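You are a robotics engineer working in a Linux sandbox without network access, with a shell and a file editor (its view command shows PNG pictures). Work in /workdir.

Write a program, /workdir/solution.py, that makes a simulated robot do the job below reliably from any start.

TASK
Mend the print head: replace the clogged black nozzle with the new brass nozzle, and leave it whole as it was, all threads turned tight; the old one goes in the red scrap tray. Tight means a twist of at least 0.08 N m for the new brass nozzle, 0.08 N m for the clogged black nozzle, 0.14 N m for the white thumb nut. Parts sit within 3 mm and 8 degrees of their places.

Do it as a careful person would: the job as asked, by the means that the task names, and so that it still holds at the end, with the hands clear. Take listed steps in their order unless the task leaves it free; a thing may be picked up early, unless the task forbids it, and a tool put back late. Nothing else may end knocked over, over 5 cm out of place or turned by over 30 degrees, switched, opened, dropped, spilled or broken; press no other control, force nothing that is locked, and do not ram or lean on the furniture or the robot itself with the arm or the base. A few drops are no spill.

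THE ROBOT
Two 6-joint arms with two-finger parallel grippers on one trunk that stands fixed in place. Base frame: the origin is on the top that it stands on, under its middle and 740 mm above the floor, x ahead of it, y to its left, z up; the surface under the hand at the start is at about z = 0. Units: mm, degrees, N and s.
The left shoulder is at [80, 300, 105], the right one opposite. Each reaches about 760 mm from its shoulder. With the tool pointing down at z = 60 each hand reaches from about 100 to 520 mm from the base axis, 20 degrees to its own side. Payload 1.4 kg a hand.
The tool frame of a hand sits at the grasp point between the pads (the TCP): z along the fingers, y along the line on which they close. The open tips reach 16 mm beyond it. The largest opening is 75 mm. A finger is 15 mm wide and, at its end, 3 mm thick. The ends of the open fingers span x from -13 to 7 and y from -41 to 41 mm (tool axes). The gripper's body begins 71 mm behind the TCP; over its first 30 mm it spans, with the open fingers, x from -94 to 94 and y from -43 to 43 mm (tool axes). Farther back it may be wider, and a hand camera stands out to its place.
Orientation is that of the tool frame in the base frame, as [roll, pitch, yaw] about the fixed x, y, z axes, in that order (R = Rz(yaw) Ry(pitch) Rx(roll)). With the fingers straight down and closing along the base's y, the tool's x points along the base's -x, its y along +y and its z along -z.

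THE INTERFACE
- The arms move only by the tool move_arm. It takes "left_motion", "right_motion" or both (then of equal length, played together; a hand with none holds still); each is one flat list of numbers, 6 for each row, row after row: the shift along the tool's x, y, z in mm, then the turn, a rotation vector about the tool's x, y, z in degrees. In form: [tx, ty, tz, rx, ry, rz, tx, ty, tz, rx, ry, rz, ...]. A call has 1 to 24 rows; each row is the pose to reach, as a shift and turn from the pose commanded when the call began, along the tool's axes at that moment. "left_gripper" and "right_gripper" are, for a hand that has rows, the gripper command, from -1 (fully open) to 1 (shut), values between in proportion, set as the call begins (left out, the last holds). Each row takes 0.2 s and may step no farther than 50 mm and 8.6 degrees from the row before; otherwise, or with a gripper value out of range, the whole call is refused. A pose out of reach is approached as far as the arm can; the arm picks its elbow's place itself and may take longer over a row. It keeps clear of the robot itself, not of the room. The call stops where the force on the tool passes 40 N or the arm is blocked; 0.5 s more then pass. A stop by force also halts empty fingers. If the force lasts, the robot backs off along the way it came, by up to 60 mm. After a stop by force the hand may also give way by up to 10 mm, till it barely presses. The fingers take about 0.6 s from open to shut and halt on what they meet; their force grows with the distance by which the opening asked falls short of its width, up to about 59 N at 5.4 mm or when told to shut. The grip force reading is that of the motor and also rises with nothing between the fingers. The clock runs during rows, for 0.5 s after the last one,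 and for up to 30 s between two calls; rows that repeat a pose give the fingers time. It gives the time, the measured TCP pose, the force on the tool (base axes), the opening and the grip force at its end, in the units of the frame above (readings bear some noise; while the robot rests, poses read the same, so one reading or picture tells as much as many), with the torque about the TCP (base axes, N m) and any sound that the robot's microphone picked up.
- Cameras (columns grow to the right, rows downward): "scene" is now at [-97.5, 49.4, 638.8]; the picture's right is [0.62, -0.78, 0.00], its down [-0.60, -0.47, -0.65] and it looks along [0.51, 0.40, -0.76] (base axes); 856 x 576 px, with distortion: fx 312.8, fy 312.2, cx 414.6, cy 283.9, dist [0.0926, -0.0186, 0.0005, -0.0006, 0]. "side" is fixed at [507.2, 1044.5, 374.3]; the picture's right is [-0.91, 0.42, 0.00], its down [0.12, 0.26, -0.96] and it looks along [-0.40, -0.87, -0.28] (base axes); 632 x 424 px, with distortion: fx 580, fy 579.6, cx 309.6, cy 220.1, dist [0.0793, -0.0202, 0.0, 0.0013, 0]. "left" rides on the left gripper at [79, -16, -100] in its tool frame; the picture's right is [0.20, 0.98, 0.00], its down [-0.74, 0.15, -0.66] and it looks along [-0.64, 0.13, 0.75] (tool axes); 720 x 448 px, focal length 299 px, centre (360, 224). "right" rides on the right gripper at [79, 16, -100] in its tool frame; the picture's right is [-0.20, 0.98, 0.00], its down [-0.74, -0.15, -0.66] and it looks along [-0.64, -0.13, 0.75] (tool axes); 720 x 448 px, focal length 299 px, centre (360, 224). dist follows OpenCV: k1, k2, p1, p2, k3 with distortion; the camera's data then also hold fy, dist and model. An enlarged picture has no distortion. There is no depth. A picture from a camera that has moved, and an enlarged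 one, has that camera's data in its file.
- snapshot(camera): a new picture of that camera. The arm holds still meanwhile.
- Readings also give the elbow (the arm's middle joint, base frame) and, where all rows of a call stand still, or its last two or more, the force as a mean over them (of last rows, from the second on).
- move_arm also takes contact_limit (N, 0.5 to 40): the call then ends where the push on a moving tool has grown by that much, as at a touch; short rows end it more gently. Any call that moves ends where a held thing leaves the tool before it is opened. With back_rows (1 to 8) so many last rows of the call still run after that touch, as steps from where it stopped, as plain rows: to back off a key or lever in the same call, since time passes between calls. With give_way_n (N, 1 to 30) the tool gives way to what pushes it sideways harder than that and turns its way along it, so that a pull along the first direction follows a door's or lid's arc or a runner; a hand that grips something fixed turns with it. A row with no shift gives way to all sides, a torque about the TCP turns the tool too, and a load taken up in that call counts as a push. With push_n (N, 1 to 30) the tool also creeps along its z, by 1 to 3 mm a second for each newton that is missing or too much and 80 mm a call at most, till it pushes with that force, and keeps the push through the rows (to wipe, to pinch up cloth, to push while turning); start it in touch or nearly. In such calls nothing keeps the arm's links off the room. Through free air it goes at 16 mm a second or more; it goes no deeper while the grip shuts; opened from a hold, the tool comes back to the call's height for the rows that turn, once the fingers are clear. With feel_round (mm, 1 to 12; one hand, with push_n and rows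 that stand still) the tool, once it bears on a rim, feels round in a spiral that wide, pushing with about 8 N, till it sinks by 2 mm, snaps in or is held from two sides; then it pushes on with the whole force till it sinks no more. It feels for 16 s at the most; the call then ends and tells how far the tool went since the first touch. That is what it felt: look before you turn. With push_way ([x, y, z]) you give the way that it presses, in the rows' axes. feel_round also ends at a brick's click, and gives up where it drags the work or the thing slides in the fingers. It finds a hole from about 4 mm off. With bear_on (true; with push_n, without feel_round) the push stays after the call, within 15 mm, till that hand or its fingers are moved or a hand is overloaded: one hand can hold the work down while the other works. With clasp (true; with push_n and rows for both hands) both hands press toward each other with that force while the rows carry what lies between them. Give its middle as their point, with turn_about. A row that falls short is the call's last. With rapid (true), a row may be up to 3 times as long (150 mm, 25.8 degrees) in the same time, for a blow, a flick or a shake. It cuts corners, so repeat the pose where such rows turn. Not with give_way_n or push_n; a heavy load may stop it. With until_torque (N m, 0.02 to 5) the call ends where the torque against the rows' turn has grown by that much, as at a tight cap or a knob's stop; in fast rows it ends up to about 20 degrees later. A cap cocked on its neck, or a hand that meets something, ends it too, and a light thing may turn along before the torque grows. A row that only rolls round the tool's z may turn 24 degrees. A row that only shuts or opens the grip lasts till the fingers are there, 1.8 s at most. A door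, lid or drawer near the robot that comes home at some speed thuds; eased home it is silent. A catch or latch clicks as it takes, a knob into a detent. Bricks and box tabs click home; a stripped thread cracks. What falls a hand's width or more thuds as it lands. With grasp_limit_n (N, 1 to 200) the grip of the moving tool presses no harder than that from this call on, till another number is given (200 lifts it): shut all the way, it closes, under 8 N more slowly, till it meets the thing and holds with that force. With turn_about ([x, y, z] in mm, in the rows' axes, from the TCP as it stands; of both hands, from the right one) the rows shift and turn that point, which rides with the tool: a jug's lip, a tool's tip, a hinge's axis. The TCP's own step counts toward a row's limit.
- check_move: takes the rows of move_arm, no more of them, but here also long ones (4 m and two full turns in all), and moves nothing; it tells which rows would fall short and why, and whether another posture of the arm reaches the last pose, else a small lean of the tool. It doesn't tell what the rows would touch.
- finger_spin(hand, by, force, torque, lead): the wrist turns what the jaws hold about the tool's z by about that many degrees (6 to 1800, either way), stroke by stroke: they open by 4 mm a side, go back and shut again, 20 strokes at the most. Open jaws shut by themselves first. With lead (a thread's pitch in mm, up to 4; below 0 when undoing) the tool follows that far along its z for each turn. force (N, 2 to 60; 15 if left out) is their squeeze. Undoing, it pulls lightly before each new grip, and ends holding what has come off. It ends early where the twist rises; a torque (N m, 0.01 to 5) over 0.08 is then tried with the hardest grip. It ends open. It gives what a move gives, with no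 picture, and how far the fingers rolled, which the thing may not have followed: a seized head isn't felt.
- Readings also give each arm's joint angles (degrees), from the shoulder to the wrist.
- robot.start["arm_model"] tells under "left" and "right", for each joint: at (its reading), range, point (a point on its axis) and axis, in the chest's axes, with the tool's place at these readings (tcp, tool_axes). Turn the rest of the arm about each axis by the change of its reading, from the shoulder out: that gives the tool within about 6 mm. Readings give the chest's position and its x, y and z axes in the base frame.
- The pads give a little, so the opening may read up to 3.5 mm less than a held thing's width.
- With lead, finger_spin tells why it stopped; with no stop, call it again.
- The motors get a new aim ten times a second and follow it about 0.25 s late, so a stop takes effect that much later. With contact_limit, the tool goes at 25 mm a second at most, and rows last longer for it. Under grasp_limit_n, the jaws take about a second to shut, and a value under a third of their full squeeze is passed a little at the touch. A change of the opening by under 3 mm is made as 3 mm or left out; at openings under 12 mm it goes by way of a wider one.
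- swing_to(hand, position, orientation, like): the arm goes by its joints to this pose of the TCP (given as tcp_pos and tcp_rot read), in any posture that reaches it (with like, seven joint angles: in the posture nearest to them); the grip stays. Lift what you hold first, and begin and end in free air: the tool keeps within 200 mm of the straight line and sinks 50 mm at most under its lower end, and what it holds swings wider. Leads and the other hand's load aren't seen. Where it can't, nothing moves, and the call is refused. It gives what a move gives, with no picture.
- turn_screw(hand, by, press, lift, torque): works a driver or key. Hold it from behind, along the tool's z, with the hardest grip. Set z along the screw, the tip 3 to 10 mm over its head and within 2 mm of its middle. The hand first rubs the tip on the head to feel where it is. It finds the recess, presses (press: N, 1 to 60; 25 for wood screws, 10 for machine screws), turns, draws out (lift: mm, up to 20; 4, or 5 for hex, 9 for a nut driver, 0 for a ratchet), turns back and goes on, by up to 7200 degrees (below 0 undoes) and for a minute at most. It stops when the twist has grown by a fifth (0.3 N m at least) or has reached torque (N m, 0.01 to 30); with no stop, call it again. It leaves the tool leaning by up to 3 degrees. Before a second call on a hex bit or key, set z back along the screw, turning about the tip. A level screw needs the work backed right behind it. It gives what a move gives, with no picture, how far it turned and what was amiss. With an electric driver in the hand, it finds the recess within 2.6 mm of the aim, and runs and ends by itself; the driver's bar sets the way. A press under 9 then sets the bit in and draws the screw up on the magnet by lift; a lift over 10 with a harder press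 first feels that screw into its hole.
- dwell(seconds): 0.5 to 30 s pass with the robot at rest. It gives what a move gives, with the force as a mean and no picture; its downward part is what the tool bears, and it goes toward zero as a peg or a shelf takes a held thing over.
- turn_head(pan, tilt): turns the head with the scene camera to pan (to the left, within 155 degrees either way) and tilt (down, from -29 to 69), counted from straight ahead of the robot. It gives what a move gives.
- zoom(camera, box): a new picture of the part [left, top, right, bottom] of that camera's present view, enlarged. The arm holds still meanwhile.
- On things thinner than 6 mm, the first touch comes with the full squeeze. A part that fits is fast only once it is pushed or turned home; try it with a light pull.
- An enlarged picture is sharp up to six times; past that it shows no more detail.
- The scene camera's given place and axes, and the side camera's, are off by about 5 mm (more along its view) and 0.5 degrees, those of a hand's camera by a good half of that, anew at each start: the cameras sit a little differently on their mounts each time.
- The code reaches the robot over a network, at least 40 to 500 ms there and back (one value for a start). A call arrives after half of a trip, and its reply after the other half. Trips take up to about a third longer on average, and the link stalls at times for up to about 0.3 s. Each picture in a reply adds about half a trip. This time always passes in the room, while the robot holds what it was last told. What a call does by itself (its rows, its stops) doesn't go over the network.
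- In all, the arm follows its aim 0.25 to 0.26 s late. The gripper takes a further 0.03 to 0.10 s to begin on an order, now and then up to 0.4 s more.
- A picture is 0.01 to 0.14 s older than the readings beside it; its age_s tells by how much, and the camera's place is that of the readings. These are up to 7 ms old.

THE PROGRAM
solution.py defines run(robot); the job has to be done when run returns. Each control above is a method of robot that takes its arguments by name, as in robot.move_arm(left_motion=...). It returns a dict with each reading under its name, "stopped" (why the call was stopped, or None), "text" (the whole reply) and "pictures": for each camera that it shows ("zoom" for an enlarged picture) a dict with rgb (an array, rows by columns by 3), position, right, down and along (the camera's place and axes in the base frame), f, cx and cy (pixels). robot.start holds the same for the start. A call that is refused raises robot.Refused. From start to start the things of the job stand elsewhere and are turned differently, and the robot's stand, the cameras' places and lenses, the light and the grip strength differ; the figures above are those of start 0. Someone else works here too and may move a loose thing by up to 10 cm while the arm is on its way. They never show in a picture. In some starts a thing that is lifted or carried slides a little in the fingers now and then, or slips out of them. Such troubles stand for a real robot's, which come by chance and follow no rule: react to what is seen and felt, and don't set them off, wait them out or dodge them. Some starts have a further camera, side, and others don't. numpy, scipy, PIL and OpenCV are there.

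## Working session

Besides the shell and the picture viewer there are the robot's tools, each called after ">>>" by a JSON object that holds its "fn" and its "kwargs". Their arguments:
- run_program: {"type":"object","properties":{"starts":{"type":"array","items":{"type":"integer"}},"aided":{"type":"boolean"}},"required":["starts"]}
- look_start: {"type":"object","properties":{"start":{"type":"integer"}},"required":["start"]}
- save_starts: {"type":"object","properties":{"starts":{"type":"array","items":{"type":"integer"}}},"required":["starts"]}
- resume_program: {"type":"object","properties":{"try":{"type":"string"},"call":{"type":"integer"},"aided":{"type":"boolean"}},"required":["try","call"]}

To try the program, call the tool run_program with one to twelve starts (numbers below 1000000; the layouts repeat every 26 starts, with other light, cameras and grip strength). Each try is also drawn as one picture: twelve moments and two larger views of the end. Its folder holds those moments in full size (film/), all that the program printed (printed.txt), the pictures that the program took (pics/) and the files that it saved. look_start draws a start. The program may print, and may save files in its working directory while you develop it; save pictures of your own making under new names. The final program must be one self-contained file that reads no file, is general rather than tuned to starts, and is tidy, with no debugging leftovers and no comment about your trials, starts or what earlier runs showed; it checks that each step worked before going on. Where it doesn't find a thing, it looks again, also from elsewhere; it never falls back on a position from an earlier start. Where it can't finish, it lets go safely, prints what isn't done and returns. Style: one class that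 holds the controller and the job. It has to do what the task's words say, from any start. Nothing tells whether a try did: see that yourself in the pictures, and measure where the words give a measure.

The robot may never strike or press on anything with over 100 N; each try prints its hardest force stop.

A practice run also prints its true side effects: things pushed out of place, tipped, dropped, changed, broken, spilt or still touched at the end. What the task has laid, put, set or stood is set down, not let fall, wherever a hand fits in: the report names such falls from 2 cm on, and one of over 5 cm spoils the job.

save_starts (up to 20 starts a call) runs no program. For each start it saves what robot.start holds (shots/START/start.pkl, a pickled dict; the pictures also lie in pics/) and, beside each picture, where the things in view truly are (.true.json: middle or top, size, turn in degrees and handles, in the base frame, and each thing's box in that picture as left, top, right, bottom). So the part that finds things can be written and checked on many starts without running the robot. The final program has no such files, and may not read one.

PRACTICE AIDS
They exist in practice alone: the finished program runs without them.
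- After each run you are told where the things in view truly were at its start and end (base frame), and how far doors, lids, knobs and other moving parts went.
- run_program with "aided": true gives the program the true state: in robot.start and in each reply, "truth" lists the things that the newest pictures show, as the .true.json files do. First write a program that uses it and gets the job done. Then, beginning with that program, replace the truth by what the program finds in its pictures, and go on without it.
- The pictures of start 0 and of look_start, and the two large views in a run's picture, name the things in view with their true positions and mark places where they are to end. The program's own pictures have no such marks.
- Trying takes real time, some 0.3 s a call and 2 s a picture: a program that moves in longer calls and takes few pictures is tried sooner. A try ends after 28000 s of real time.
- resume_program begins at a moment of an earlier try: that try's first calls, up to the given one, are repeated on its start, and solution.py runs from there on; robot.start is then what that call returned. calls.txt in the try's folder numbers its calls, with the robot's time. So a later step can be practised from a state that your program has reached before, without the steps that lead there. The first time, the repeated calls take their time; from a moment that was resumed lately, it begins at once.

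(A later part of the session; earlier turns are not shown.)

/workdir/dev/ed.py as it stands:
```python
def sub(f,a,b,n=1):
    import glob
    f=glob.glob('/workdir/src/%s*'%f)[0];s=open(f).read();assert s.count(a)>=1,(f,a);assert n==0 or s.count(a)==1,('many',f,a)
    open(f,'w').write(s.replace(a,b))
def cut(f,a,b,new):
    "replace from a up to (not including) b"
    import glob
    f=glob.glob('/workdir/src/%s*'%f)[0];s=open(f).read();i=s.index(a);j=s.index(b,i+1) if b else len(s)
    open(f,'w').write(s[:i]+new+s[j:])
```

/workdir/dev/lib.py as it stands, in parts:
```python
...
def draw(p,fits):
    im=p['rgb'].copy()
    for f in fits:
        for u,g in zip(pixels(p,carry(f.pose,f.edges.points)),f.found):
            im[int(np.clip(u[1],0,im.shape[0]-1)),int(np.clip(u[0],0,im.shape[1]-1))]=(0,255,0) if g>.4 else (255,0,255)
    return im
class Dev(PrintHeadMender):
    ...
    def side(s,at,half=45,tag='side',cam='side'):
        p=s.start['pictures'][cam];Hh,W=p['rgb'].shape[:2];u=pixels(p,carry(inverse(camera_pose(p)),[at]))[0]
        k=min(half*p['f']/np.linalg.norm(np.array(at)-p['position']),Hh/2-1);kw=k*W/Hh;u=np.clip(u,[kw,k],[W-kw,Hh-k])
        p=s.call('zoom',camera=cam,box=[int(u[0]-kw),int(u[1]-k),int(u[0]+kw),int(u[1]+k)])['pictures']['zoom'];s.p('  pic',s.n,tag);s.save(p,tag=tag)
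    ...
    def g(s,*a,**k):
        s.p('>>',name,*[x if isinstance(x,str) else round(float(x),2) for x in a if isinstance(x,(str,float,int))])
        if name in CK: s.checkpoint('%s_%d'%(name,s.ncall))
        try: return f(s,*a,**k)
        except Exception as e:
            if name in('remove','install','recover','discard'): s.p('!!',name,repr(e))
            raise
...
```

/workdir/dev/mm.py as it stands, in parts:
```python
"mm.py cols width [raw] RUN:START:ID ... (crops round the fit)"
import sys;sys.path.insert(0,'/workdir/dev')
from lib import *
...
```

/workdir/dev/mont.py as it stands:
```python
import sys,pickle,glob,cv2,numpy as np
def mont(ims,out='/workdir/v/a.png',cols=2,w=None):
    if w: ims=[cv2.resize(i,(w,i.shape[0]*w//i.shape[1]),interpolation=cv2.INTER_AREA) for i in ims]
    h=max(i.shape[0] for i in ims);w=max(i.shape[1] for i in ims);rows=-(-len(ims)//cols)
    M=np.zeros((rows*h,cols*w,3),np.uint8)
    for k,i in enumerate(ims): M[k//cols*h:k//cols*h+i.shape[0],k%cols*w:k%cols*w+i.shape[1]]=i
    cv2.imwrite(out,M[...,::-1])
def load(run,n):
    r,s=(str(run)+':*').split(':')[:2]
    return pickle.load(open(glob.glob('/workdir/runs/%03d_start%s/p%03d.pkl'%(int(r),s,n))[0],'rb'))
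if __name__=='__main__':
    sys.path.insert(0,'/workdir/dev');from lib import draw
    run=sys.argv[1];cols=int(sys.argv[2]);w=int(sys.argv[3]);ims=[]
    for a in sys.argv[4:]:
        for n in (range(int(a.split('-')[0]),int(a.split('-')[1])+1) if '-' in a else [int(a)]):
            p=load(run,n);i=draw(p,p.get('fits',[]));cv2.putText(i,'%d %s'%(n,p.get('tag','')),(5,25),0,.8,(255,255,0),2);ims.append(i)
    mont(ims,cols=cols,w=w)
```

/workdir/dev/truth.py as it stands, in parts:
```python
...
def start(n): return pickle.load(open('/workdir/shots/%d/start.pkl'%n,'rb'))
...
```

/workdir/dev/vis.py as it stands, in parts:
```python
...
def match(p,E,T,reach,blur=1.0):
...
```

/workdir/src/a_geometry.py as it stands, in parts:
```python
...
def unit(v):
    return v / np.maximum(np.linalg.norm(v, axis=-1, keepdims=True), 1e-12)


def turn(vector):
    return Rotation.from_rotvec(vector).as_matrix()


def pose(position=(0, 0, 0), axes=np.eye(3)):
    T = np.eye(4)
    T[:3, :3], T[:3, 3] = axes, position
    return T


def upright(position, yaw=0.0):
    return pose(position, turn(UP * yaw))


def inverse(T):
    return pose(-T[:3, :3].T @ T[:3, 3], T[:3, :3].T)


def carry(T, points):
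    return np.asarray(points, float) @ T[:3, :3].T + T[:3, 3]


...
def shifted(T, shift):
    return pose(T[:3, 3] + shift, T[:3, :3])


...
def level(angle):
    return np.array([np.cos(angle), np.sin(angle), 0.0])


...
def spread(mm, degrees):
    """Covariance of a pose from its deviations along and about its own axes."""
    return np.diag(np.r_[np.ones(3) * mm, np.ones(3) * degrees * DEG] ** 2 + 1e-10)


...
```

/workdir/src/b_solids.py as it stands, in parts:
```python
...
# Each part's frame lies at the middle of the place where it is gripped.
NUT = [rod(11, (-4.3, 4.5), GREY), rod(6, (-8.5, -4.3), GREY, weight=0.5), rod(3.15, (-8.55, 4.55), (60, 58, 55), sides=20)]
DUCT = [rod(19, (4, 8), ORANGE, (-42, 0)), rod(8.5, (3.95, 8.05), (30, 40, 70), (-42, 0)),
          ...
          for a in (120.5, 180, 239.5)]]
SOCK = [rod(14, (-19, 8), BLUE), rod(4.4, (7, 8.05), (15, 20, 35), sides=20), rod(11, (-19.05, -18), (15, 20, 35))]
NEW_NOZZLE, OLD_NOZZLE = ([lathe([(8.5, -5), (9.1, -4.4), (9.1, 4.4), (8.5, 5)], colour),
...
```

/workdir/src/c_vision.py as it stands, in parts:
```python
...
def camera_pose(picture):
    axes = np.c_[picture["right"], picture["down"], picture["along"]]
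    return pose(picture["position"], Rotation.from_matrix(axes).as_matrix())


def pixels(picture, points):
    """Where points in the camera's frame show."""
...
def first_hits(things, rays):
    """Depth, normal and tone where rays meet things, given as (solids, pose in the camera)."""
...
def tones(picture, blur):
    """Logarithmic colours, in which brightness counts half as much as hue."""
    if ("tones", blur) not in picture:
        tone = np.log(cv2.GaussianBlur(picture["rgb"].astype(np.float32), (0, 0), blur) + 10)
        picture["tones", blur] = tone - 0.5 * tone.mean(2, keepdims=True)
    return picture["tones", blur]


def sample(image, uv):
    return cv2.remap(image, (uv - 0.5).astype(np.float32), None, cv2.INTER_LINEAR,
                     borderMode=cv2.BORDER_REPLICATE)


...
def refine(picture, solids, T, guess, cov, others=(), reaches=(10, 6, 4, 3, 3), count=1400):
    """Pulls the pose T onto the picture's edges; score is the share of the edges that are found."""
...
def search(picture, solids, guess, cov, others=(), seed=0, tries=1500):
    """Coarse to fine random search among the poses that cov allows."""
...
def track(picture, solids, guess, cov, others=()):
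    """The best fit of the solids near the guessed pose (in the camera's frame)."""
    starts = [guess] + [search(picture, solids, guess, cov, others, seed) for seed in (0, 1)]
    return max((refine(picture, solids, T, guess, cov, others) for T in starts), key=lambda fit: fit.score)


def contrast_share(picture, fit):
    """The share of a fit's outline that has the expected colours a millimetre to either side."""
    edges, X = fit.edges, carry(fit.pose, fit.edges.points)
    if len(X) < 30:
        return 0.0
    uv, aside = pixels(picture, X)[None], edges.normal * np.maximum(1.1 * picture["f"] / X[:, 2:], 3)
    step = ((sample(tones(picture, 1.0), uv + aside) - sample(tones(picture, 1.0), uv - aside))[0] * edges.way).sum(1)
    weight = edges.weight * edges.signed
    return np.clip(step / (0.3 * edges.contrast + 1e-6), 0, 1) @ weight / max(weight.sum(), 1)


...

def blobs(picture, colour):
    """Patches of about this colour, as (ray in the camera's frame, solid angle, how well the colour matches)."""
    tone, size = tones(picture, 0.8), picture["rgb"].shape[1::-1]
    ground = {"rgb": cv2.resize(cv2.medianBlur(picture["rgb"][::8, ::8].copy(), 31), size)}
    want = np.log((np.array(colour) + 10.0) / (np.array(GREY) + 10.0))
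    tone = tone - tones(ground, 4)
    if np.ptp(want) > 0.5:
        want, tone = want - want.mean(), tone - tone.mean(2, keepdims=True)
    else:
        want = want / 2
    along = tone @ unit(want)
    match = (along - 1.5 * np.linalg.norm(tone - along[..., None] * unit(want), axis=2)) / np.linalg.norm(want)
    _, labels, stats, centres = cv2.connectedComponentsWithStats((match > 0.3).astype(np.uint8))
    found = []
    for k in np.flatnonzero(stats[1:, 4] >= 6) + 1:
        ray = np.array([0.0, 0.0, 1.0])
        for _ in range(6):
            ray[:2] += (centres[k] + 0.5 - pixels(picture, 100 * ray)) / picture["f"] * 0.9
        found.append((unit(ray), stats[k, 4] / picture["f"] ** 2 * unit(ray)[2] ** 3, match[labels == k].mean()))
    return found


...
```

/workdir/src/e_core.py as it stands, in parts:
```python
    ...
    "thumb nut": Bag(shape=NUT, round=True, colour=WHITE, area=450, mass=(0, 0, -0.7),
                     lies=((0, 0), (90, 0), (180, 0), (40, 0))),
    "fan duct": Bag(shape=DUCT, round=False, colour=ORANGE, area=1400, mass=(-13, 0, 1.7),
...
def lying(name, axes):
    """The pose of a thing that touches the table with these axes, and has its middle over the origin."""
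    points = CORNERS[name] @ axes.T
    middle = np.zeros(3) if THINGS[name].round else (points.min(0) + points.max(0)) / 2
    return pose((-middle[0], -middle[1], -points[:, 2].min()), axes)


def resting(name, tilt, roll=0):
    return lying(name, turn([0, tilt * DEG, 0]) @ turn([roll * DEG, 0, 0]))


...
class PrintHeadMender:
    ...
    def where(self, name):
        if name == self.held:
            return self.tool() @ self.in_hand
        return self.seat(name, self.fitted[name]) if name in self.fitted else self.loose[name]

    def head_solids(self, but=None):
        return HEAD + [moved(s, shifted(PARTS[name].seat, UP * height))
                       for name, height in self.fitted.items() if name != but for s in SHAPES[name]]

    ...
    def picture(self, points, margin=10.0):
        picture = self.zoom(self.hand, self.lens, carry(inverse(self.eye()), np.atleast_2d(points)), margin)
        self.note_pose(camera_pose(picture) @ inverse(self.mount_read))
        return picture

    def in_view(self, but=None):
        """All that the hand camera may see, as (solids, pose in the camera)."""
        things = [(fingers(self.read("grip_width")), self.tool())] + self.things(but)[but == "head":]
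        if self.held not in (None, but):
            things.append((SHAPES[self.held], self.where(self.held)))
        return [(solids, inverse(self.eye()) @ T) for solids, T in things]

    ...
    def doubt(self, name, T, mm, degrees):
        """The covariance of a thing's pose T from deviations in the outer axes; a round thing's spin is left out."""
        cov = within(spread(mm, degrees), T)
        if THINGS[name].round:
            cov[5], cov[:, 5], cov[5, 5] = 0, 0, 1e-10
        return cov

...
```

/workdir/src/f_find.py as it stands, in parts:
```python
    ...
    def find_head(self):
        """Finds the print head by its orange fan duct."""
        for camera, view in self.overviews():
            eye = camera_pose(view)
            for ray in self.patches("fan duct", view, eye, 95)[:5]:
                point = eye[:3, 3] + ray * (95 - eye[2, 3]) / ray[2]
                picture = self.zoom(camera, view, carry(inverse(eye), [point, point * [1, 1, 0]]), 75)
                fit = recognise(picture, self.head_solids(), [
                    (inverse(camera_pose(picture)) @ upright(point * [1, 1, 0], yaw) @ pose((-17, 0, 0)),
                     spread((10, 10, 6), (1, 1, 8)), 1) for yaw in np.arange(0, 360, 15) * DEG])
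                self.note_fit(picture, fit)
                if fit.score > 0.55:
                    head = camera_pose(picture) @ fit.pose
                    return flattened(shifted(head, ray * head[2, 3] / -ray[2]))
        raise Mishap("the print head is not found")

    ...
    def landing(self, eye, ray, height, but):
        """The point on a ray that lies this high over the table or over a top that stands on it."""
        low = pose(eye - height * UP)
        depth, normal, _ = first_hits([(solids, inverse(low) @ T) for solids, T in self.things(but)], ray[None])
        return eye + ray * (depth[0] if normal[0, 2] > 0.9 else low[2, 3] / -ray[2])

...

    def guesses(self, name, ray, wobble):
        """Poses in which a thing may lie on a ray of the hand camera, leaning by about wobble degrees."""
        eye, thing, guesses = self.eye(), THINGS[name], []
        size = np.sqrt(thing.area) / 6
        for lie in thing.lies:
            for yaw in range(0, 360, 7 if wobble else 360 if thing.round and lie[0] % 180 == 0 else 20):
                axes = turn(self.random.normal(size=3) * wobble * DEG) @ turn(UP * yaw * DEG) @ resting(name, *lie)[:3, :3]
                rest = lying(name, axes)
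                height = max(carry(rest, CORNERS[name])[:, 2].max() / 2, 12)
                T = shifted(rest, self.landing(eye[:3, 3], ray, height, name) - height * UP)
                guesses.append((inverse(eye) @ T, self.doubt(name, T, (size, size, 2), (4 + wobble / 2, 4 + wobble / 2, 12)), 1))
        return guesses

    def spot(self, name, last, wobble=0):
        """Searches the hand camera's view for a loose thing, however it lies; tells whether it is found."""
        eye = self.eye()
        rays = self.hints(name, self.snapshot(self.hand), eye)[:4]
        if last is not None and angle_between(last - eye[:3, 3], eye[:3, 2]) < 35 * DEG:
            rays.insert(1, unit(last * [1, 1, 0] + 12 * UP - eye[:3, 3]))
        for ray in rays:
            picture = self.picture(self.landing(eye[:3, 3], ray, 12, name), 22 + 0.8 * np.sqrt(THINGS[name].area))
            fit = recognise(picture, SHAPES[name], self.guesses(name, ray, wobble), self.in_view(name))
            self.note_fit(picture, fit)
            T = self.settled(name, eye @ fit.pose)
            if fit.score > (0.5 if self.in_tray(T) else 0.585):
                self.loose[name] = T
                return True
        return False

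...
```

View /workdir/v/a.png

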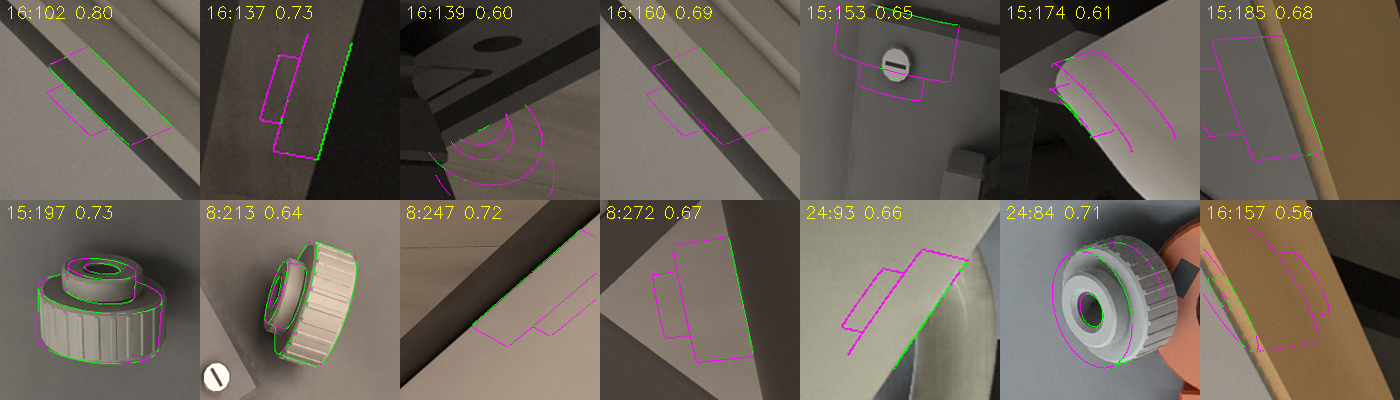

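```bash
cd /workdir; cp -r src src_old4; cat dev/ed.py; cat > /tmp/e1.py <<'EOF'
import sys;sys.path.insert(0,'/workdir/dev')
from ed import *
sub('b','''NUT = [rod(11, (-4.3, 4.5), GREY), rod(6, (-8.5, -4.3), GREY, weight=0.5), rod(3.15, (-8.55, 4.55), (60, 58, 55), sides=20)]''',
'''NUT = [rod(11, (-4.3, 4.5), GREY), rod(6.8, (-8.3, -4.3), GREY, weight=0.7),
       rod(3.2, (-8.35, 4.55), (60, 58, 55), sides=20)]''')
sub('b','rod(11, (-19.05, -18), (15, 20, 35))]','rod(10.6, (-19.05, -18), (15, 20, 35))]')
cut('c','def contrast_share','def blobs','''def likeness(picture, solids, fit, others):
    """How well a fit explains a picture: its edges are there, with the expected colours a millimetre
    to either side, and its flat faces show no further edges."""
    edges, X, tone = fit.edges, carry(fit.pose, fit.edges.points), tones(picture, 1.0)
    if len(X) < 30:
        return 0.0
    uv, mm = pixels(picture, X), picture["f"] / X[:, 2].mean()
    aside = edges.normal * max(1.1 * mm, 3)
    step = ((sample(tone, uv[None] + aside) - sample(tone, uv[None] - aside))[0] * edges.way).sum(1)
    contrast = np.clip(step / (0.3 * edges.contrast + 1e-6), 0, 1)
    share = np.where(edges.signed, (fit.found + contrast) / 2, fit.found) @ edges.weight / edges.weight.sum()

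    grid = np.dstack(np.meshgrid(*np.linspace(uv.min(0), uv.max(0), 70).T))
    rays = unit(np.c_[(grid.reshape(-1, 2) - [picture["cx"], picture["cy"]]) / picture["f"], np.ones(70 * 70)])
    depth, normal, _ = first_hits([(solids, fit.pose)], rays)
    flat = (np.abs(normal @ fit.pose[:3, 2]) > 0.99) & (depth < first_hits(others, rays)[0])
    far = np.linalg.norm(grid.reshape(-1, 1, 2) - uv[::2], axis=2).min(1) > max(1.2 * mm, 4)
    change = np.linalg.norm([sample(tone, grid + d) - sample(tone, grid - d) for d in np.eye(2) * max(0.3 * mm, 1)], axis=(0, 3))
    blemishes = (change.ravel() > 0.06)[flat & far].sum() / max(np.isfinite(depth).sum(), 1)
    return share * min(1, len(X) / 350), blemishes


def recognise(picture, solids, kinds, others=()):
    """The best fit of the solids from rough guesses, given as a list of (pose, covariance) for each way they may lie."""
    small = {**{key: picture[key] / 4 for key in ("f", "cx", "cy")},
             "rgb": cv2.resize(picture["rgb"], None, fx=0.25, fy=0.25, interpolation=cv2.INTER_AREA)}
    fits = []
    for guesses in kinds:
        rough = [(refine(small, solids, T, T, cov, others, (9, 6, 4, 3), 300), cov) for T, cov in guesses]
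        rough.sort(key=lambda guess: -guess[0].score * min(1, len(guess[0].found) / 80))
        fits += [track(picture, solids, start.pose, cov / 4, others) for start, cov in rough[:max(4 // len(kinds), 2)]]
    for fit in fits:
        fit.parts = likeness(picture, solids, fit, others) or (0, 0)
        fit.score = fit.parts[0] - fit.parts[1]
    recognise.fits = fits
    return max(fits, key=lambda fit: fit.score)


''')
sub('f','''                fit = recognise(picture, self.head_solids(), [
                    (inverse(camera_pose(picture)) @ upright(point * [1, 1, 0], yaw) @ pose((-17, 0, 0)),
                     spread((10, 10, 6), (1, 1, 8)), 1) for yaw in np.arange(0, 360, 15) * DEG])''',
'''                fit = recognise(picture, self.head_solids(), [[
                    (inverse(camera_pose(picture)) @ upright(point * [1, 1, 0], yaw) @ pose((-17, 0, 0)),
                     spread((10, 10, 6), (1, 1, 8))) for yaw in np.arange(0, 360, 15) * DEG]])''')
cut('f','    def guesses(','    def spot(','''    def guesses(self, name, lie, ray, wobble):
        """Poses in which a thing may lie on a ray of the hand camera, leaning by about wobble degrees."""
        eye, thing, guesses = self.eye(), THINGS[name], []
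        size, lean = np.sqrt(thing.area) / 6, 4 + wobble / 2
        for yaw in range(0, 360, 7 if wobble else 360 if thing.round and lie[0] % 180 == 0 else 20):
            axes = turn(self.random.normal(size=3) * wobble * DEG) @ turn(UP * yaw * DEG) @ resting(name, *lie)[:3, :3]
            rest = lying(name, axes)
            height = max(carry(rest, CORNERS[name])[:, 2].max() / 2, 12)
            T = shifted(rest, self.landing(eye[:3, 3], ray, height, name) - height * UP)
            guesses.append((inverse(eye) @ T, self.doubt(name, T, (size, size, 2), (lean, lean, 12))))
        return guesses

''')
sub('f','''            fit = recognise(picture, SHAPES[name], self.guesses(name, ray, wobble), self.in_view(name))''',
'''            kinds = [self.guesses(name, lie, ray, wobble) for lie in THINGS[name].lies]
            fit = recognise(picture, SHAPES[name], kinds, self.in_view(name))''')
EOF
python3 /tmp/e1.py
cat > dev/t30.py <<'EOF'
"re-run recognise on saved spot pictures: t30.py RUNGLOB [name] [minold]"
import sys,re;sys.path.insert(0,'/workdir/dev')
from lib import *
from multiprocessing import Pool
class Fake(PrintHeadMender):
    def __init__(s,p):
        s.p=p;s.random=np.random.default_rng(0);s.fitted=p['fitted'];s.loose={};s.held=None
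    def eye(s,state=None): return s.p['eye']
    def tool(s,state=None): return s.p['tool']
    def head(s,state=None): return s.p['head']
    def read(s,n): return s.p['width']
def one(a):
    d,n,name,wob,old=a
    p=pickle.load(open('%s/p%03d.pkl'%(d,n),'rb'));s=Fake(p);f0=p['fits'][0];H,W=p['rgb'].shape[:2]
    T0=p['eye']@f0.pose;ray=unit(carry(T0,CORNERS[name]).mean(0)-p['eye'][:3,3]) if old>.5 else p['eye'][:3,:3]@unit(np.array([(W/2-p['cx'])/p['f'],(H/2-p['cy'])/p['f'],1]))
    t=time.time()
    f=recognise(p,SHAPES[name],[s.guesses(name,l,ray,wob) for l in THINGS[name].lies],s.in_view(name))
    tl=lambda f:np.arccos(np.clip((p['eye']@f.pose)[2,2],-1,1))/DEG
    oth=[g for g in recognise.fits if abs(tl(g)-tl(f))>50];g=max(oth,key=lambda g:g.score) if oth else None
    p['fits']=[f];p={k:v for k,v in p.items() if isinstance(k,str)}
    return d,n,name,old,tl(f0),f.score,f.parts,tl(f),g and (g.score,tl(g)),time.time()-t,f
if __name__=='__main__':
    jobs=[]
    for d in sorted(glob.glob('/workdir/runs/'+sys.argv[1]+'*')):
        name=None
        for l in open(d+'/log.txt'):
            m=re.match(r'>> spot ([a-z ]+?)( 15.0)?$',l.strip())
            if m: name,wob=m.group(1),15 if m.group(2) else 0
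            m=re.match(r'\s+pic (\d+) spot score ([\d.]+)',l)
            if m and re.search(sys.argv[2],name) and float(m.group(2))>=float(sys.argv[3]): jobs.append((d,int(m.group(1)),name,wob,float(m.group(2))))
    print(len(jobs));R=Pool(2).map(one,jobs);pickle.dump(R,open('/tmp/R.pkl','wb'))
    for r in sorted(R,key=lambda r:(r[2],-r[5])): print('%s:%s:%d'%(r[0].split('/')[-1][:3],r[0].split('start')[-1],r[1]),r[2][-4:],'old %.2f t%d new %.2f (%.2f-%.2f) t%d'%(r[3],r[4],r[5],*r[6],r[7]),'2nd %.2f t%d'%r[8] if r[8] else '')
EOF
export OMP_NUM_THREADS=1; time python3 dev/t30.py 036 "nut|sock" 0.5
```

```text
def sub(f,a,b,n=1):
    import glob
    f=glob.glob('/workdir/src/%s*'%f)[0];s=open(f).read();assert s.count(a)>=1,(f,a);assert n==0 or s.count(a)==1,('many',f,a)
    open(f,'w').write(s.replace(a,b))
def cut(f,a,b,new):
    "replace from a up to (not including) b"
    import glob
    f=glob.glob('/workdir/src/%s*'%f)[0];s=open(f).read();i=s.index(a);j=s.index(b,i+1) if b else len(s)
    open(f,'w').write(s[:i]+new+s[j:])
71
036:5:120 sock old 0.92 t90 new 0.92 (0.92-0.00) t89 2nd 0.19 t0
036:4:81 sock old 0.91 t89 new 0.91 (0.91-0.00) t90 2nd 0.19 t0
036:15:246 sock old 0.91 t90 new 0.91 (0.91-0.00) t89 2nd 0.27 t0
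036:15:341 sock old 0.90 t0 new 0.89 (0.90-0.01) t0 2nd 0.56 t178
036:4:108 sock old 0.90 t0 new 0.87 (0.90-0.03) t0 2nd 0.51 t87
036:8:306 sock old 0.86 t1 new 0.86 (0.86-0.00) t1 2nd 0.61 t178
036:8:295 sock old 0.89 t88 new 0.85 (0.85-0.00) t91 2nd 0.27 t0
036:5:214 sock old 0.88 t1 new 0.85 (0.87-0.01) t1 2nd 0.58 t178
036:0:118 sock old 0.91 t0 new 0.85 (0.88-0.03) t0 2nd 0.32 t178
036:4:90 sock old 0.94 t0 new 0.85 (0.94-0.10) t0 2nd 0.40 t90
036:0:216 sock old 0.85 t90 new 0.84 (0.84-0.00) t90 2nd 0.22 t1
036:5:205 sock old 0.83 t90 new 0.84 (0.84-0.00) t91 2nd 0.25 t0
036:0:233 sock old 0.90 t1 new 0.84 (0.87-0.03) t0 2nd 0.37 t90
036:0:223 sock old 0.86 t90 new 0.83 (0.84-0.01) t90 2nd 0.50 t2
036:20:205 sock old 0.87 t1 new 0.82 (0.83-0.01) t1 2nd 0.50 t178
036:8:164 sock old 0.85 t91 new 0.81 (0.83-0.02) t91 2nd 0.40 t5
036:5:128 sock old 0.94 t1 new 0.78 (0.93-0.15) t1 2nd 0.40 t91
036:8:280 sock old 0.74 t91 new 0.73 (0.77-0.04) t90 2nd 0.27 t4
036:20:129 sock old 0.63 t90 new 0.68 (0.68-0.00) t91 2nd 0.30 t0
036:0:108 sock old 0.67 t93 new 0.67 (0.67-0.00) t91 2nd 0.17 t1
036:5:111 sock old 0.79 t179 new 0.64 (0.85-0.21) t179 2nd 0.44 t0
036:15:238 sock old 0.81 t178 new 0.58 (0.84-0.26) t178 2nd 0.42 t90
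036:8:287 sock old 0.73 t178 new 0.54 (0.79-0.24) t178 2nd 0.39 t90
036:5:188 sock old 0.77 t91 new 0.54 (0.74-0.20) t91 2nd 0.29 t5
036:5:197 sock old 0.77 t178 new 0.53 (0.82-0.29) t179 2nd 0.44 t90
036:4:74 sock old 0.76 t178 new 0.41 (0.41-0.00) t89 2nd 0.41 t179
036:15:326  nut old 0.96 t0 new 0.90 (0.92-0.02) t0 2nd 0.62 t179
036:8:148  nut old 0.95 t0 new 0.88 (0.90-0.02) t0 2nd 0.57 t179
036:0:199  nut old 0.94 t0 new 0.86 (0.89-0.02) t0 2nd 0.51 t179
036:20:114  nut old 0.92 t1 new 0.85 (0.87-0.03) t1 2nd 0.29 t88
036:15:220  nut old 0.91 t1 new 0.82 (0.83-0.01) t1 2nd 0.59 t177
036:15:210  nut old 0.68 t38 new 0.81 (0.84-0.02) t0 2nd 0.45 t178
036:5:89  nut old 0.86 t178 new 0.80 (0.81-0.01) t179 2nd 0.42 t0
036:5:96  nut old 0.93 t0 new 0.80 (0.86-0.06) t0 2nd 0.53 t179
036:8:136  nut old 0.86 t178 new 0.77 (0.81-0.05) t179 2nd 0.50 t0
036:8:225  nut old 0.86 t47 new 0.76 (0.76-0.00) t47 2nd 0.24 t179
036:20:176  nut old 0.68 t3 new 0.76 (0.81-0.05) t179 2nd 0.49 t1
036:15:309  nut old 0.86 t179 new 0.76 (0.80-0.04) t179 2nd 0.50 t1
036:0:90  nut old 0.89 t1 new 0.76 (0.78-0.03) t1 2nd 0.57 t178
036:5:174  nut old 0.88 t0 new 0.74 (0.82-0.08) t178 2nd 0.62 t0
036:15:134  nut old 0.84 t177 new 0.72 (0.76-0.04) t178 2nd 0.40 t0
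036:0:183  nut old 0.87 t178 new 0.70 (0.75-0.04) t179 2nd 0.42 t1
036:0:178  nut old 0.84 t176 new 0.70 (0.74-0.05) t178 2nd 0.42 t91
036:0:188  nut old 0.87 t178 new 0.69 (0.74-0.05) t179 2nd 0.41 t1
036:8:213  nut old 0.64 t90 new 0.69 (0.69-0.00) t90 2nd 0.13 t179
036:20:182  nut old 0.63 t2 new 0.68 (0.71-0.03) t179 2nd 0.39 t88
036:0:82  nut old 0.81 t176 new 0.68 (0.72-0.05) t177 2nd 0.52 t1
036:15:197  nut old 0.73 t84 new 0.66 (0.67-0.00) t86 2nd 0.17 t179
036:16:102  nut old 0.80 t91 new 0.57 (0.57-0.00) t91 2nd 0.13 t40
036:8:211  nut old 0.57 t43 new 0.55 (0.64-0.09) t37 2nd 0.43 t91
036:15:185  nut old 0.68 t134 new 0.46 (0.46-0.00) t134 2nd 0.37 t44
036:16:137  nut old 0.73 t87 new 0.45 (0.45-0.00) t87 2nd 0.20 t0
036:8:247  nut old 0.72 t146 new 0.42 (0.42-0.00) t146 2nd 0.41 t33
036:8:251  nut old 0.56 t89 new 0.41 (0.41-0.00) t88 2nd 0.32 t0
036:16:129  nut old 0.50 t92 new 0.38 (0.38-0.00) t87 2nd 0.23 t178
036:16:92  nut old 0.52 t93 new 0.37 (0.37-0.00) t90 2nd 0.07 t39
036:24:84  nut old 0.71 t40 new 0.37 (0.58-0.21) t37 2nd 0.36 t90
036:24:82  nut old 0.70 t40 new 0.36 (0.36-0.00) t90 2nd 0.29 t179
036:24:103  nut old 0.51 t160 new 0.35 (0.35-0.00) t152 2nd 0.35 t27
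036:16:157  nut old 0.56 t35 new 0.34 (0.34-0.00) t45 2nd 0.18 t151
036:24:93  nut old 0.66 t89 new 0.33 (0.33-0.00) t89 2nd 0.13 t179
036:8:272  nut old 0.67 t68 new 0.33 (0.33-0.00) t68 2nd 0.18 t149
036:16:160  nut old 0.69 t91 new 0.33 (0.33-0.00) t91 2nd 0.15 t40
036:8:237  nut old 0.66 t88 new 0.33 (0.33-0.00) t92 2nd 0.24 t37
036:15:174  nut old 0.61 t91 new 0.32 (0.33-0.01) t38 2nd 0.28 t89
036:15:153  nut old 0.65 t93 new 0.26 (0.26-0.00) t91 2nd 0.10 t179
036:24:104  nut old 0.55 t104 new 0.26 (0.26-0.00) t90 2nd 0.17 t145
036:16:139  nut old 0.60 t89 new 0.21 (0.21-0.00) t40 2nd 0.09 t177
036:8:209  nut old 0.52 t89 new 0.20 (0.25-0.05) t40 2nd 0.17 t178
036:5:171  nut old 0.56 t89 new 0.18 (0.18-0.00) t90 2nd 0.15 t179
036:8:234  nut old 0.50 t88 new 0.01 (0.01-0.00) t89 2nd 0.01 t179
real	1m28.946s
user	2m38.160s
sys	0m4.229s
```

```bash
cd /workdir; cat > /tmp/e1.py <<'EOF'
import sys;sys.path.insert(0,'/workdir/dev')
from ed import *
cut('c','def likeness','def blobs','''def likeness(picture, fit):
    """The share of a fit's edges that are there, with the expected colours a millimetre to either side.
    Those that run in the worst direction count most, so that a straight edge passes for nothing."""
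    edges, X, tone = fit.edges, carry(fit.pose, fit.edges.points), tones(picture, 1.0)
    uv, aside = pixels(picture, X)[None], edges.normal * np.maximum(1.1 * picture["f"] / X[:, 2:], 3)
    step = ((sample(tone, uv + aside) - sample(tone, uv - aside))[0] * edges.way).sum(1)
    shown = np.where(edges.signed, (fit.found + np.clip(step / (0.3 * edges.contrast + 1e-6), 0, 1)) / 2, fit.found)
    weights = edges.weight * (level(np.arange(0, 180, 15) * DEG)[:, :2] @ edges.normal.T) ** 2
    shares = weights @ shown / weights.sum(1)
    return (shares.mean() + shares.min()) / 2 * min(1, len(X) / 350)


def blemishes(picture, solids, fit, others):
    """The share of a fit's patch where flat end faces, holes aside, show edges that the shape does not have."""
    uv, tone = pixels(picture, carry(fit.pose, fit.edges.points)), tones(picture, 1.0)
    grid, mm = np.dstack(np.meshgrid(*np.linspace(uv.min(0), uv.max(0), 70).T)), picture["f"] / fit.pose[2, 3]
    rays = unit(np.c_[(grid.reshape(-1, 2) - [picture["cx"], picture["cy"]]) / picture["f"], np.ones(70 * 70)])
    depth, normal, colour = first_hits([(solids, fit.pose)], rays)
    flat = (np.abs(normal @ fit.pose[:3, 2]) > 0.99) & (colour.max(1) > 4.5) & (depth < first_hits(others, rays)[0])
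    flat &= np.linalg.norm(grid.reshape(-1, 1, 2) - uv[::2], axis=2).min(1) > max(1.2 * mm, 4)
    change = [sample(tone, grid + step) - sample(tone, grid - step) for step in np.eye(2) * max(0.3 * mm, 1)]
    return (np.linalg.norm(change, axis=(0, 3)).ravel()[flat] > 0.06).sum() / max(np.isfinite(depth).sum(), 1)


def recognise(picture, solids, kinds, others=()):
    """The best fit of the solids from rough guesses: a list of (pose, covariance) for each way they may lie."""
    small = {**{key: picture[key] / 4 for key in ("f", "cx", "cy")},
             "rgb": cv2.resize(picture["rgb"], None, fx=0.25, fy=0.25, interpolation=cv2.INTER_AREA)}
    fits = []
    for guesses in kinds:
        rough = [(refine(small, solids, T, T, cov, others, (9, 6, 4, 3), 300), cov) for T, cov in guesses]
        rough.sort(key=lambda guess: -guess[0].score * min(1, len(guess[0].found) / 80))
        fits += [track(picture, solids, start.pose, cov / 4, others) for start, cov in rough[:max(4 // len(kinds), 2)]]
    for fit in fits:
        fit.score = fit.score and likeness(picture, fit)
        fit.rank = fit.score and fit.score - blemishes(picture, solids, fit, others)
    recognise.fits = fits
    return max(fits, key=lambda fit: fit.rank)


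''')
sub('a','''    return np.array([np.cos(angle), np.sin(angle), 0.0])''','''    return np.stack([np.cos(angle), np.sin(angle), 0.0 * angle], -1)''')
sub('e','lies=((0, 0), (90, 0), (180, 0), (40, 0))','lies=((0, 0), (90, 0), (180, 0), (40, 0), (140, 0))')
EOF
python3 /tmp/e1.py; sed -i "s/f.score,f.parts,tl(f),g and (g.score,tl(g))/f.score,(f.rank,),tl(f),g and (g.rank,tl(g))/; s/(%.2f-%.2f)/(%.2f)/; s/key=lambda g:g.score/key=lambda g:g.rank/" dev/t30.py
export OMP_NUM_THREADS=1; time python3 dev/t30.py 036 "nut|sock" 0.5 | cut -c5- | sed 's/old //; s/new //' | paste - - | column -t -s$'\t'
```

```text
bash: column: command not found

real	1m55.821s
user	3m25.316s
sys	0m5.464s
```

```bash
cd /workdir; cat > /tmp/show.py <<'EOF'
import sys;sys.path.insert(0,'/workdir/dev')
from lib import *
R=pickle.load(open('/tmp/R.pkl','rb'))
from itertools import groupby
for name,g in groupby(sorted(R,key=lambda r:(r[2],-r[5])),lambda r:r[2]):
    print(name,end=': ')
    for r in g:
        if r[5]<float(sys.argv[1]) or (r[8] and r[6][0]-r[8][0]<.12) or abs(r[4]-r[7])>15 or r[3]<.585: print('%s:%d[%.0f>%.0f t%d>%d%s]'%(r[0].split('start')[-1],r[1],100*r[3],100*r[5],r[4],r[7],' m%.0f'%(100*(r[6][0]-r[8][0])) if r[8] and r[5]>.45 else ''),end=' ')
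        else: print('.',end='')
    print()
print('time',np.mean([r[9] for r in R]))
EOF
python3 /tmp/show.py 0.7
```

```text
heater sock: ........................0:108[67>66 t93>91 m50] 20:129[63>58 t90>91 m29] 
thumb nut: .....15:210[68>83 t38>0 m36] 5:174[88>81 t0>178 m12] .20:176[68>80 t3>179 m30] .....24:84[71>74 t40>142 m35] ...24:82[70>72 t40>142 m33] ..8:213[64>68 t90>90 m39] 20:182[63>68 t2>179 m27] 15:197[73>63 t84>86 m45] 8:211[57>62 t43>37 m3] 8:251[56>34 t89>88] 8:237[66>32 t88>92] 16:102[80>32 t91>91] 8:209[52>31 t89>145] 16:137[73>31 t87>87] 15:174[61>29 t91>142] 8:247[72>27 t146>33] 16:129[50>26 t92>139] 16:139[60>23 t89>138] 16:92[52>23 t93>90] 15:185[68>22 t134>134] 24:93[66>21 t89>89] 16:157[56>21 t35>134] 16:160[69>20 t91>91] 24:103[51>19 t160>153] 8:272[67>17 t68>68] 24:104[55>17 t104>113] 5:171[56>17 t89>90] 15:153[65>14 t93>91] 8:234[50>1 t88>89] 
time 3.2349096654166636
```

```bash
cd /workdir; export OMP_NUM_THREADS=1; time python3 dev/t30.py "03[456]" "nozzle|duct|tray|stand" 0.35 >/dev/null; python3 /tmp/show.py 0.66
```

```text
fan duct: .................8:86[37>74 t10>179 m43] 115:215[44>73 t178>91 m48] 115:321[43>73 t178>91 m48] 115:178[40>73 t178>91 m52] 115:350[41>73 t179>91 m46] 115:385[42>73 t177>91 m50] 115:253[43>72 t177>91 m50] 115:288[43>72 t177>91 m52] 0:74[76>71 t10>10 m9] 0:71[76>71 t10>11 m9] 0:72[76>71 t10>10 m9] 0:73[76>71 t10>10 m9] .115:204[37>65 t179>90 m47] 115:168[36>64 t178>89 m48] 115:376[38>60 t179>89 m43] 115:360[35>58 t177>89 m49] 8:89[55>36 t176>10] 15:272[37>30 t15>9] 115:285[35>22 t177>89] 115:252[37>20 t177>12] 115:169[35>20 t179>14] 115:383[37>18 t177>14] 115:278[35>18 t177>89] 115:377[35>18 t179>90] 115:205[35>17 t178>91] 115:250[35>17 t177>89] 115:175[36>17 t177>89] 
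new nozzle: 124:5[55>72 t91>91 m44] 4:5[68>72 t58>90 m35] .....108:6[53>70 t90>90 m39] ...106:5[56>69 t91>91 m33] ......5:5[75>65 t90>93 m36] 16:6[73>65 t90>87 m41] 0:5[72>65 t88>88 m53] 117:5[72>64 t90>91 m40] 24:5[70>64 t92>93 m40] 128:5[42>64 t92>90 m41] 105:7[49>59 t88>92 m43] 
old nozzle: .108:90[38>62 t122>122 m13] 128:99[41>61 t123>90 m19] 108:117[39>61 t123>122 m2] 106:92[50>60 t123>124 m7] 124:97[58>57 t91>62 m3] 105:90[60>56 t92>121 m1] 128:98[38>54 t125>60 m0] 108:131[36>50 t87>59 m5] 108:148[42>47 t123>123 m10] 108:104[37>42 t88>93] 117:90[79>39 t93>123] 115:86[78>36 t62>5] 118:89[69>35 t127>123] 107:80[75>32 t61>1] 114:84[48>31 t90>122] 108:135[35>29 t122>88] 108:146[37>6 t94>122] 
stand: ..................24:6[39>29 t0>0] 
tray: ...............107:7[87>65 t0>1] 105:9[55>58 t2>2] 16:8[59>49 t4>4] 117:8[40>11 t0>0] 
time 3.4717969629499645
real	3m59.346s
user	6m59.957s
sys	0m9.954s
```

```bash
cd /workdir; python3 - <<'EOF'
s=open('dev/t30.py').read()
s=s.replace("    T0=p['eye']@f0.pose","""    if name=='old nozzle':
        ck=pickle.load(open(sorted(glob.glob(d+'/ck_install_*'))[0],'rb'));s.loose={'tray':ck['loose']['tray']}
    T0=p['eye']@f0.pose""")
open('dev/t30.py','w').write(s)
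EOF
export OMP_NUM_THREADS=1; time python3 dev/t30.py "03[45]" "old nozzle" 0.0 >/dev/null; python3 /tmp/show.py 0.99
cat > /tmp/v.py <<'EOF'
import sys;sys.path.insert(0,'/workdir/dev')
from lib import *
from mont import mont
R=sorted(pickle.load(open('/tmp/R.pkl','rb')),key=lambda r:-r[5])[:int(sys.argv[1])];ims=[];w=200
for r in R:
    p=pickle.load(open('%s/p%03d.pkl'%r[:2],'rb'));f=r[-1];i=draw(p,[f]);H,W=i.shape[:2]
    u=pixels(p,carry(f.pose,f.edges.points));h=min(H/2,np.ptp(u,axis=0).max()*.8);c=np.clip(u.mean(0),h,[W-h,H-h])
    i=cv2.resize(i[int(c[1]-h):int(c[1]+h),int(c[0]-h):int(c[0]+h)],(w,w),interpolation=cv2.INTER_CUBIC)
    cv2.putText(i,'%s:%d %.2f'%(r[0].split('start')[-1],r[1],f.score),(5,18),0,.55,(255,255,0),1);ims.append(i)
mont(ims,cols=7)
EOF
python3 /tmp/v.py 21
```

```text
fan duct: 8:194[88>87 t12>12 m28] 5:75[90>87 t13>13 m27] 0:160[89>86 t13>13 m17] 15:114[87>85 t11>11 m47] 15:90[87>85 t179>179 m41] 5:151[88>85 t12>12 m18] 15:119[87>84 t11>11 m38] 8:117[85>82 t13>13 m47] 16:71[83>82 t12>12 m28] 16:168[85>82 t11>11 m32] 20:155[84>81 t12>12 m24] 8:92[84>81 t179>179 m42] 20:72[86>81 t4>4 m38] 5:143[85>81 t179>179 m25] 15:274[82>79 t23>24 m33] 15:79[81>79 t179>179 m34] 0:144[75>78 t179>179 m46] 8:86[37>74 t10>179 m43] 115:215[44>73 t178>91 m48] 115:321[43>73 t178>91 m48] 115:178[40>73 t178>91 m52] 115:350[41>73 t179>91 m46] 115:385[42>73 t177>91 m50] 115:253[43>72 t177>91 m50] 115:288[43>72 t177>91 m52] 0:74[76>71 t10>10 m9] 0:71[76>71 t10>11 m9] 0:72[76>71 t10>10 m9] 0:73[76>71 t10>10 m9] 8:100[68>70 t91>91 m72] 115:204[37>65 t179>90 m47] 115:168[36>64 t178>89 m48] 115:376[38>60 t179>89 m43] 115:360[35>58 t177>89 m49] 8:89[55>36 t176>10] 15:272[37>30 t15>9] 115:285[35>22 t177>89] 115:252[37>20 t177>12] 115:169[35>20 t179>14] 115:383[37>18 t177>14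] 115:278[35>18 t177>89] 115:377[35>18 t179>90] 115:205[35>17 t178>91] 115:250[35>17 t177>89] 115:175[36>17 t177>89] 
new nozzle: 124:5[55>72 t91>91 m44] 4:5[68>72 t58>90 m35] 8:5[79>71 t87>87 m26] 114:5[77>71 t90>90 m38] 117:119[78>71 t88>88 m41] 115:5[76>70 t88>88 m38] 117:97[76>70 t87>87 m44] 108:6[53>70 t90>90 m39] 107:5[76>70 t87>88 m40] 117:139[77>70 t89>89 m46] 117:105[77>70 t88>88 m43] 106:5[56>69 t91>91 m33] 20:5[75>69 t90>89 m38] 117:112[76>68 t88>88 m43] 118:6[74>67 t90>90 m41] 117:126[75>67 t90>90 m45] 117:133[75>67 t90>90 m45] 15:7[75>67 t87>89 m35] 5:5[75>65 t90>93 m36] 16:6[73>65 t90>87 m41] 0:5[72>65 t88>88 m53] 117:5[72>64 t90>91 m40] 24:5[70>64 t92>93 m40] 128:5[42>64 t92>90 m41] 105:7[49>59 t88>92 m43] 
old nozzle: 114:85[73>68 t123>122 m15] 108:90[38>62 t122>122 m13] 128:99[41>61 t123>90 m19] 108:117[39>61 t123>122 m2] 106:92[50>60 t123>124 m7] 124:97[58>57 t91>62 m3] 105:90[60>56 t92>121 m1] 128:98[38>54 t125>60 m0] 108:131[36>50 t87>59 m5] 108:148[42>47 t123>123 m10] 108:104[37>42 t88>93] 117:90[79>39 t93>123] 115:86[78>36 t62>5] 118:89[69>35 t127>123] 107:80[75>32 t61>1] 114:84[48>31 t90>122] 108:135[35>29 t122>88] 108:146[37>6 t94>122] 
stand: 4:6[93>90 t0>0] 107:6[91>88 t0>0] 105:8[84>87 t0>0] 16:7[90>87 t0>0] 106:6[84>87 t0>0] 124:7[84>86 t0>0] 115:6[91>86 t0>0] 0:6[91>85 t0>0] 108:7[83>85 t0>1] 114:6[91>85 t0>0] 5:6[91>84 t0>0] 20:7[90>84 t0>0] 8:6[88>84 t0>0] 24:7[89>82 t0>0] 117:7[88>82 t1>1] 128:7[77>80 t0>0] 118:7[89>80 t0>0] 15:8[84>78 t1>2] 24:6[39>29 t0>0] 
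tray: 108:8[88>91 t1>1] 114:7[92>88 t0>0] 15:9[90>86 t0>0] 118:8[89>85 t0>0] 4:7[88>84 t0>0] 117:9[88>82 t1>1] 124:8[76>81 t0>0] 0:8[87>81 t1>1] 106:7[73>81 t0>0] 24:8[85>80 t0>0] 20:8[83>79 t0>0] 8:7[86>74 t2>3] 128:8[68>73 t1>1] 5:7[81>73 t1>1] 115:7[71>69 t0>0] 107:7[87>65 t0>1] 105:9[55>58 t2>2] 16:8[59>49 t4>4] 117:8[40>11 t0>0] 
time 3.4717969629499645multiprocessing.pool.RemoteTraceback: 
"""
Traceback (most recent call last):
  File "/workdir/dev/t30.py", line 16, in one
    ck=pickle.load(open(sorted(glob.glob(d+'/ck_install_*'))[0],'rb'));s.loose={'tray':ck['loose']['tray']}
AttributeError: Can't get attribute 'Refused' on <module '__main__' from '/workdir/dev/t30.py'>
"""

The above exception was the direct cause of the following exception:

Traceback (most recent call last):
  File "/workdir/dev/t30.py", line 33, in <module>
    print(len(jobs));R=Pool(2).map(one,jobs);pickle.dump(R,open('/tmp/R.pkl','wb'))
                       ~~~~~~~~~~~^^^^^^^^^^
AttributeError: Can't get attribute 'Refused' on <module '__main__' from '/workdir/dev/t30.py'>

real	0m0.485s
user	0m0.379s
sys	0m0.092s
```

View /workdir/v/a.png

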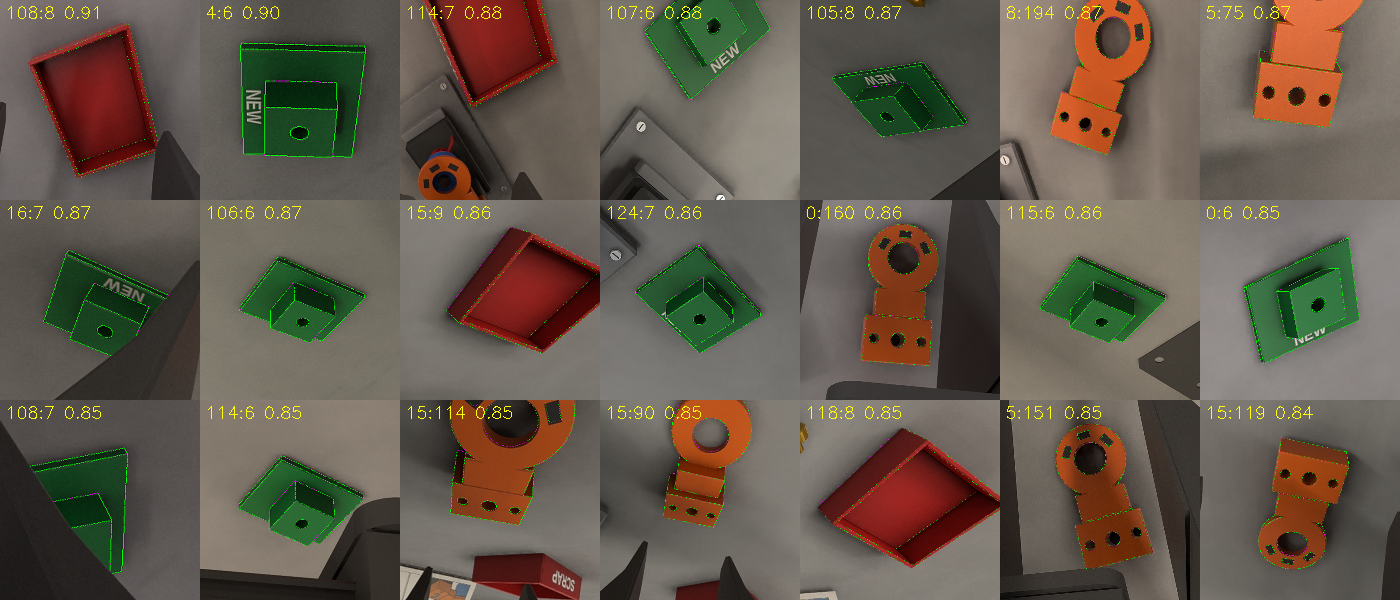

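```bash
cd /workdir; sed -i 's/^class Fake/class Refused(Exception): pass\nclass Fake/' dev/t30.py
export OMP_NUM_THREADS=1; python3 dev/t30.py "03[45]" "old nozzle" 0.0 >/dev/null && python3 /tmp/show.py 0.99 && python3 /tmp/v.py 21
```

```text
old nozzle: 115:86[78>74 t62>91 m31] 117:90[79>71 t93>92 m28] 107:80[75>71 t61>91 m34] 106:91[33>70 t1>122 m9] 105:90[60>69 t92>92 m47] 114:84[48>67 t90>126 m12] 114:85[73>65 t123>123 m7] 106:92[50>65 t123>123 m6] 118:88[23>65 t124>125 m12] 118:89[69>63 t127>126 m10] 108:148[42>61 t123>120 m10] 108:89[32>60 t90>125 m10] 108:117[39>60 t123>123 m6] 108:131[36>50 t87>59 m5] 128:98[38>49 t125>122 m19] 108:90[38>49 t122>121 m12] 128:99[41>49 t123>90 m20] 108:104[37>42 t88>93] 124:97[58>40 t91>0] 108:115[25>35 t1>1] 108:138[25>35 t59>89] 108:140[29>35 t59>120] 108:95[28>33 t121>121] 108:107[32>30 t88>87] 108:135[35>29 t122>88] 108:134[20>28 t124>91] 108:87[24>28 t91>90] 108:141[25>26 t92>92] 108:86[20>26 t90>122] 108:119[18>23 t123>0] 108:133[26>23 t57>122] 108:112[19>21 t121>60] 108:116[15>20 t58>58] 108:130[24>20 t121>61] 108:124[17>19 t122>90] 108:94[11>19 t58>91] 108:103[17>19 t122>61] 105:89[14>18 t58>90] 108:145[12>17 t122>122] 107:79[19>17 t58>125] 108:101[16>16 t59>123] 108:105[22>16 t124>121] 108:137[14>16 t124>90] 108:120[11>16 t58>1] 108:88[12>15 t2>123] 117:89[19>15 t93>1] 108:100[12>15 t60>90] 114:83[14>14 t92>0] 108:99[17>13 t60>0] 124:96[14>13 t123>123] 108:93[15>12 t63>0] 115:85[17>12 t3>89] 108:147[11>11 t124>124] 108:143[12>11 t89>122] 108:132[16>10 t88>90] 108:127[17>8 t126>59] 108:96[2>6 t59>89] 108:146[37>6 t94>122] 108:144[7>5 t59>90] 108:111[7>5 t59>59] 108:126[20>4 t88>92] 108:118[2>4 t90>0] 108:123[10>4 t89>123] 108:106[22>3 t66>123] 108:110[18>3 t122>59] 108:128[11>2 t122>59] 108:91[5>2 t89>0] 108:114[7>2 t90>122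] 108:97[9>2 t91>60] 108:122[18>1 t124>59] 108:92[0>0 t90>90] 108:98[0>0 t90>89] 108:102[0>0 t90>89] 108:108[0>0 t90>89] 108:109[0>0 t89>89] 108:113[0>0 t90>89] 108:121[0>0 t90>89] 108:125[0>0 t90>89] 108:129[0>0 t89>89] 108:136[0>0 t90>89] 108:139[0>0 t89>90] 108:142[0>0 t89>89] 
time 3.3313533067703247
```

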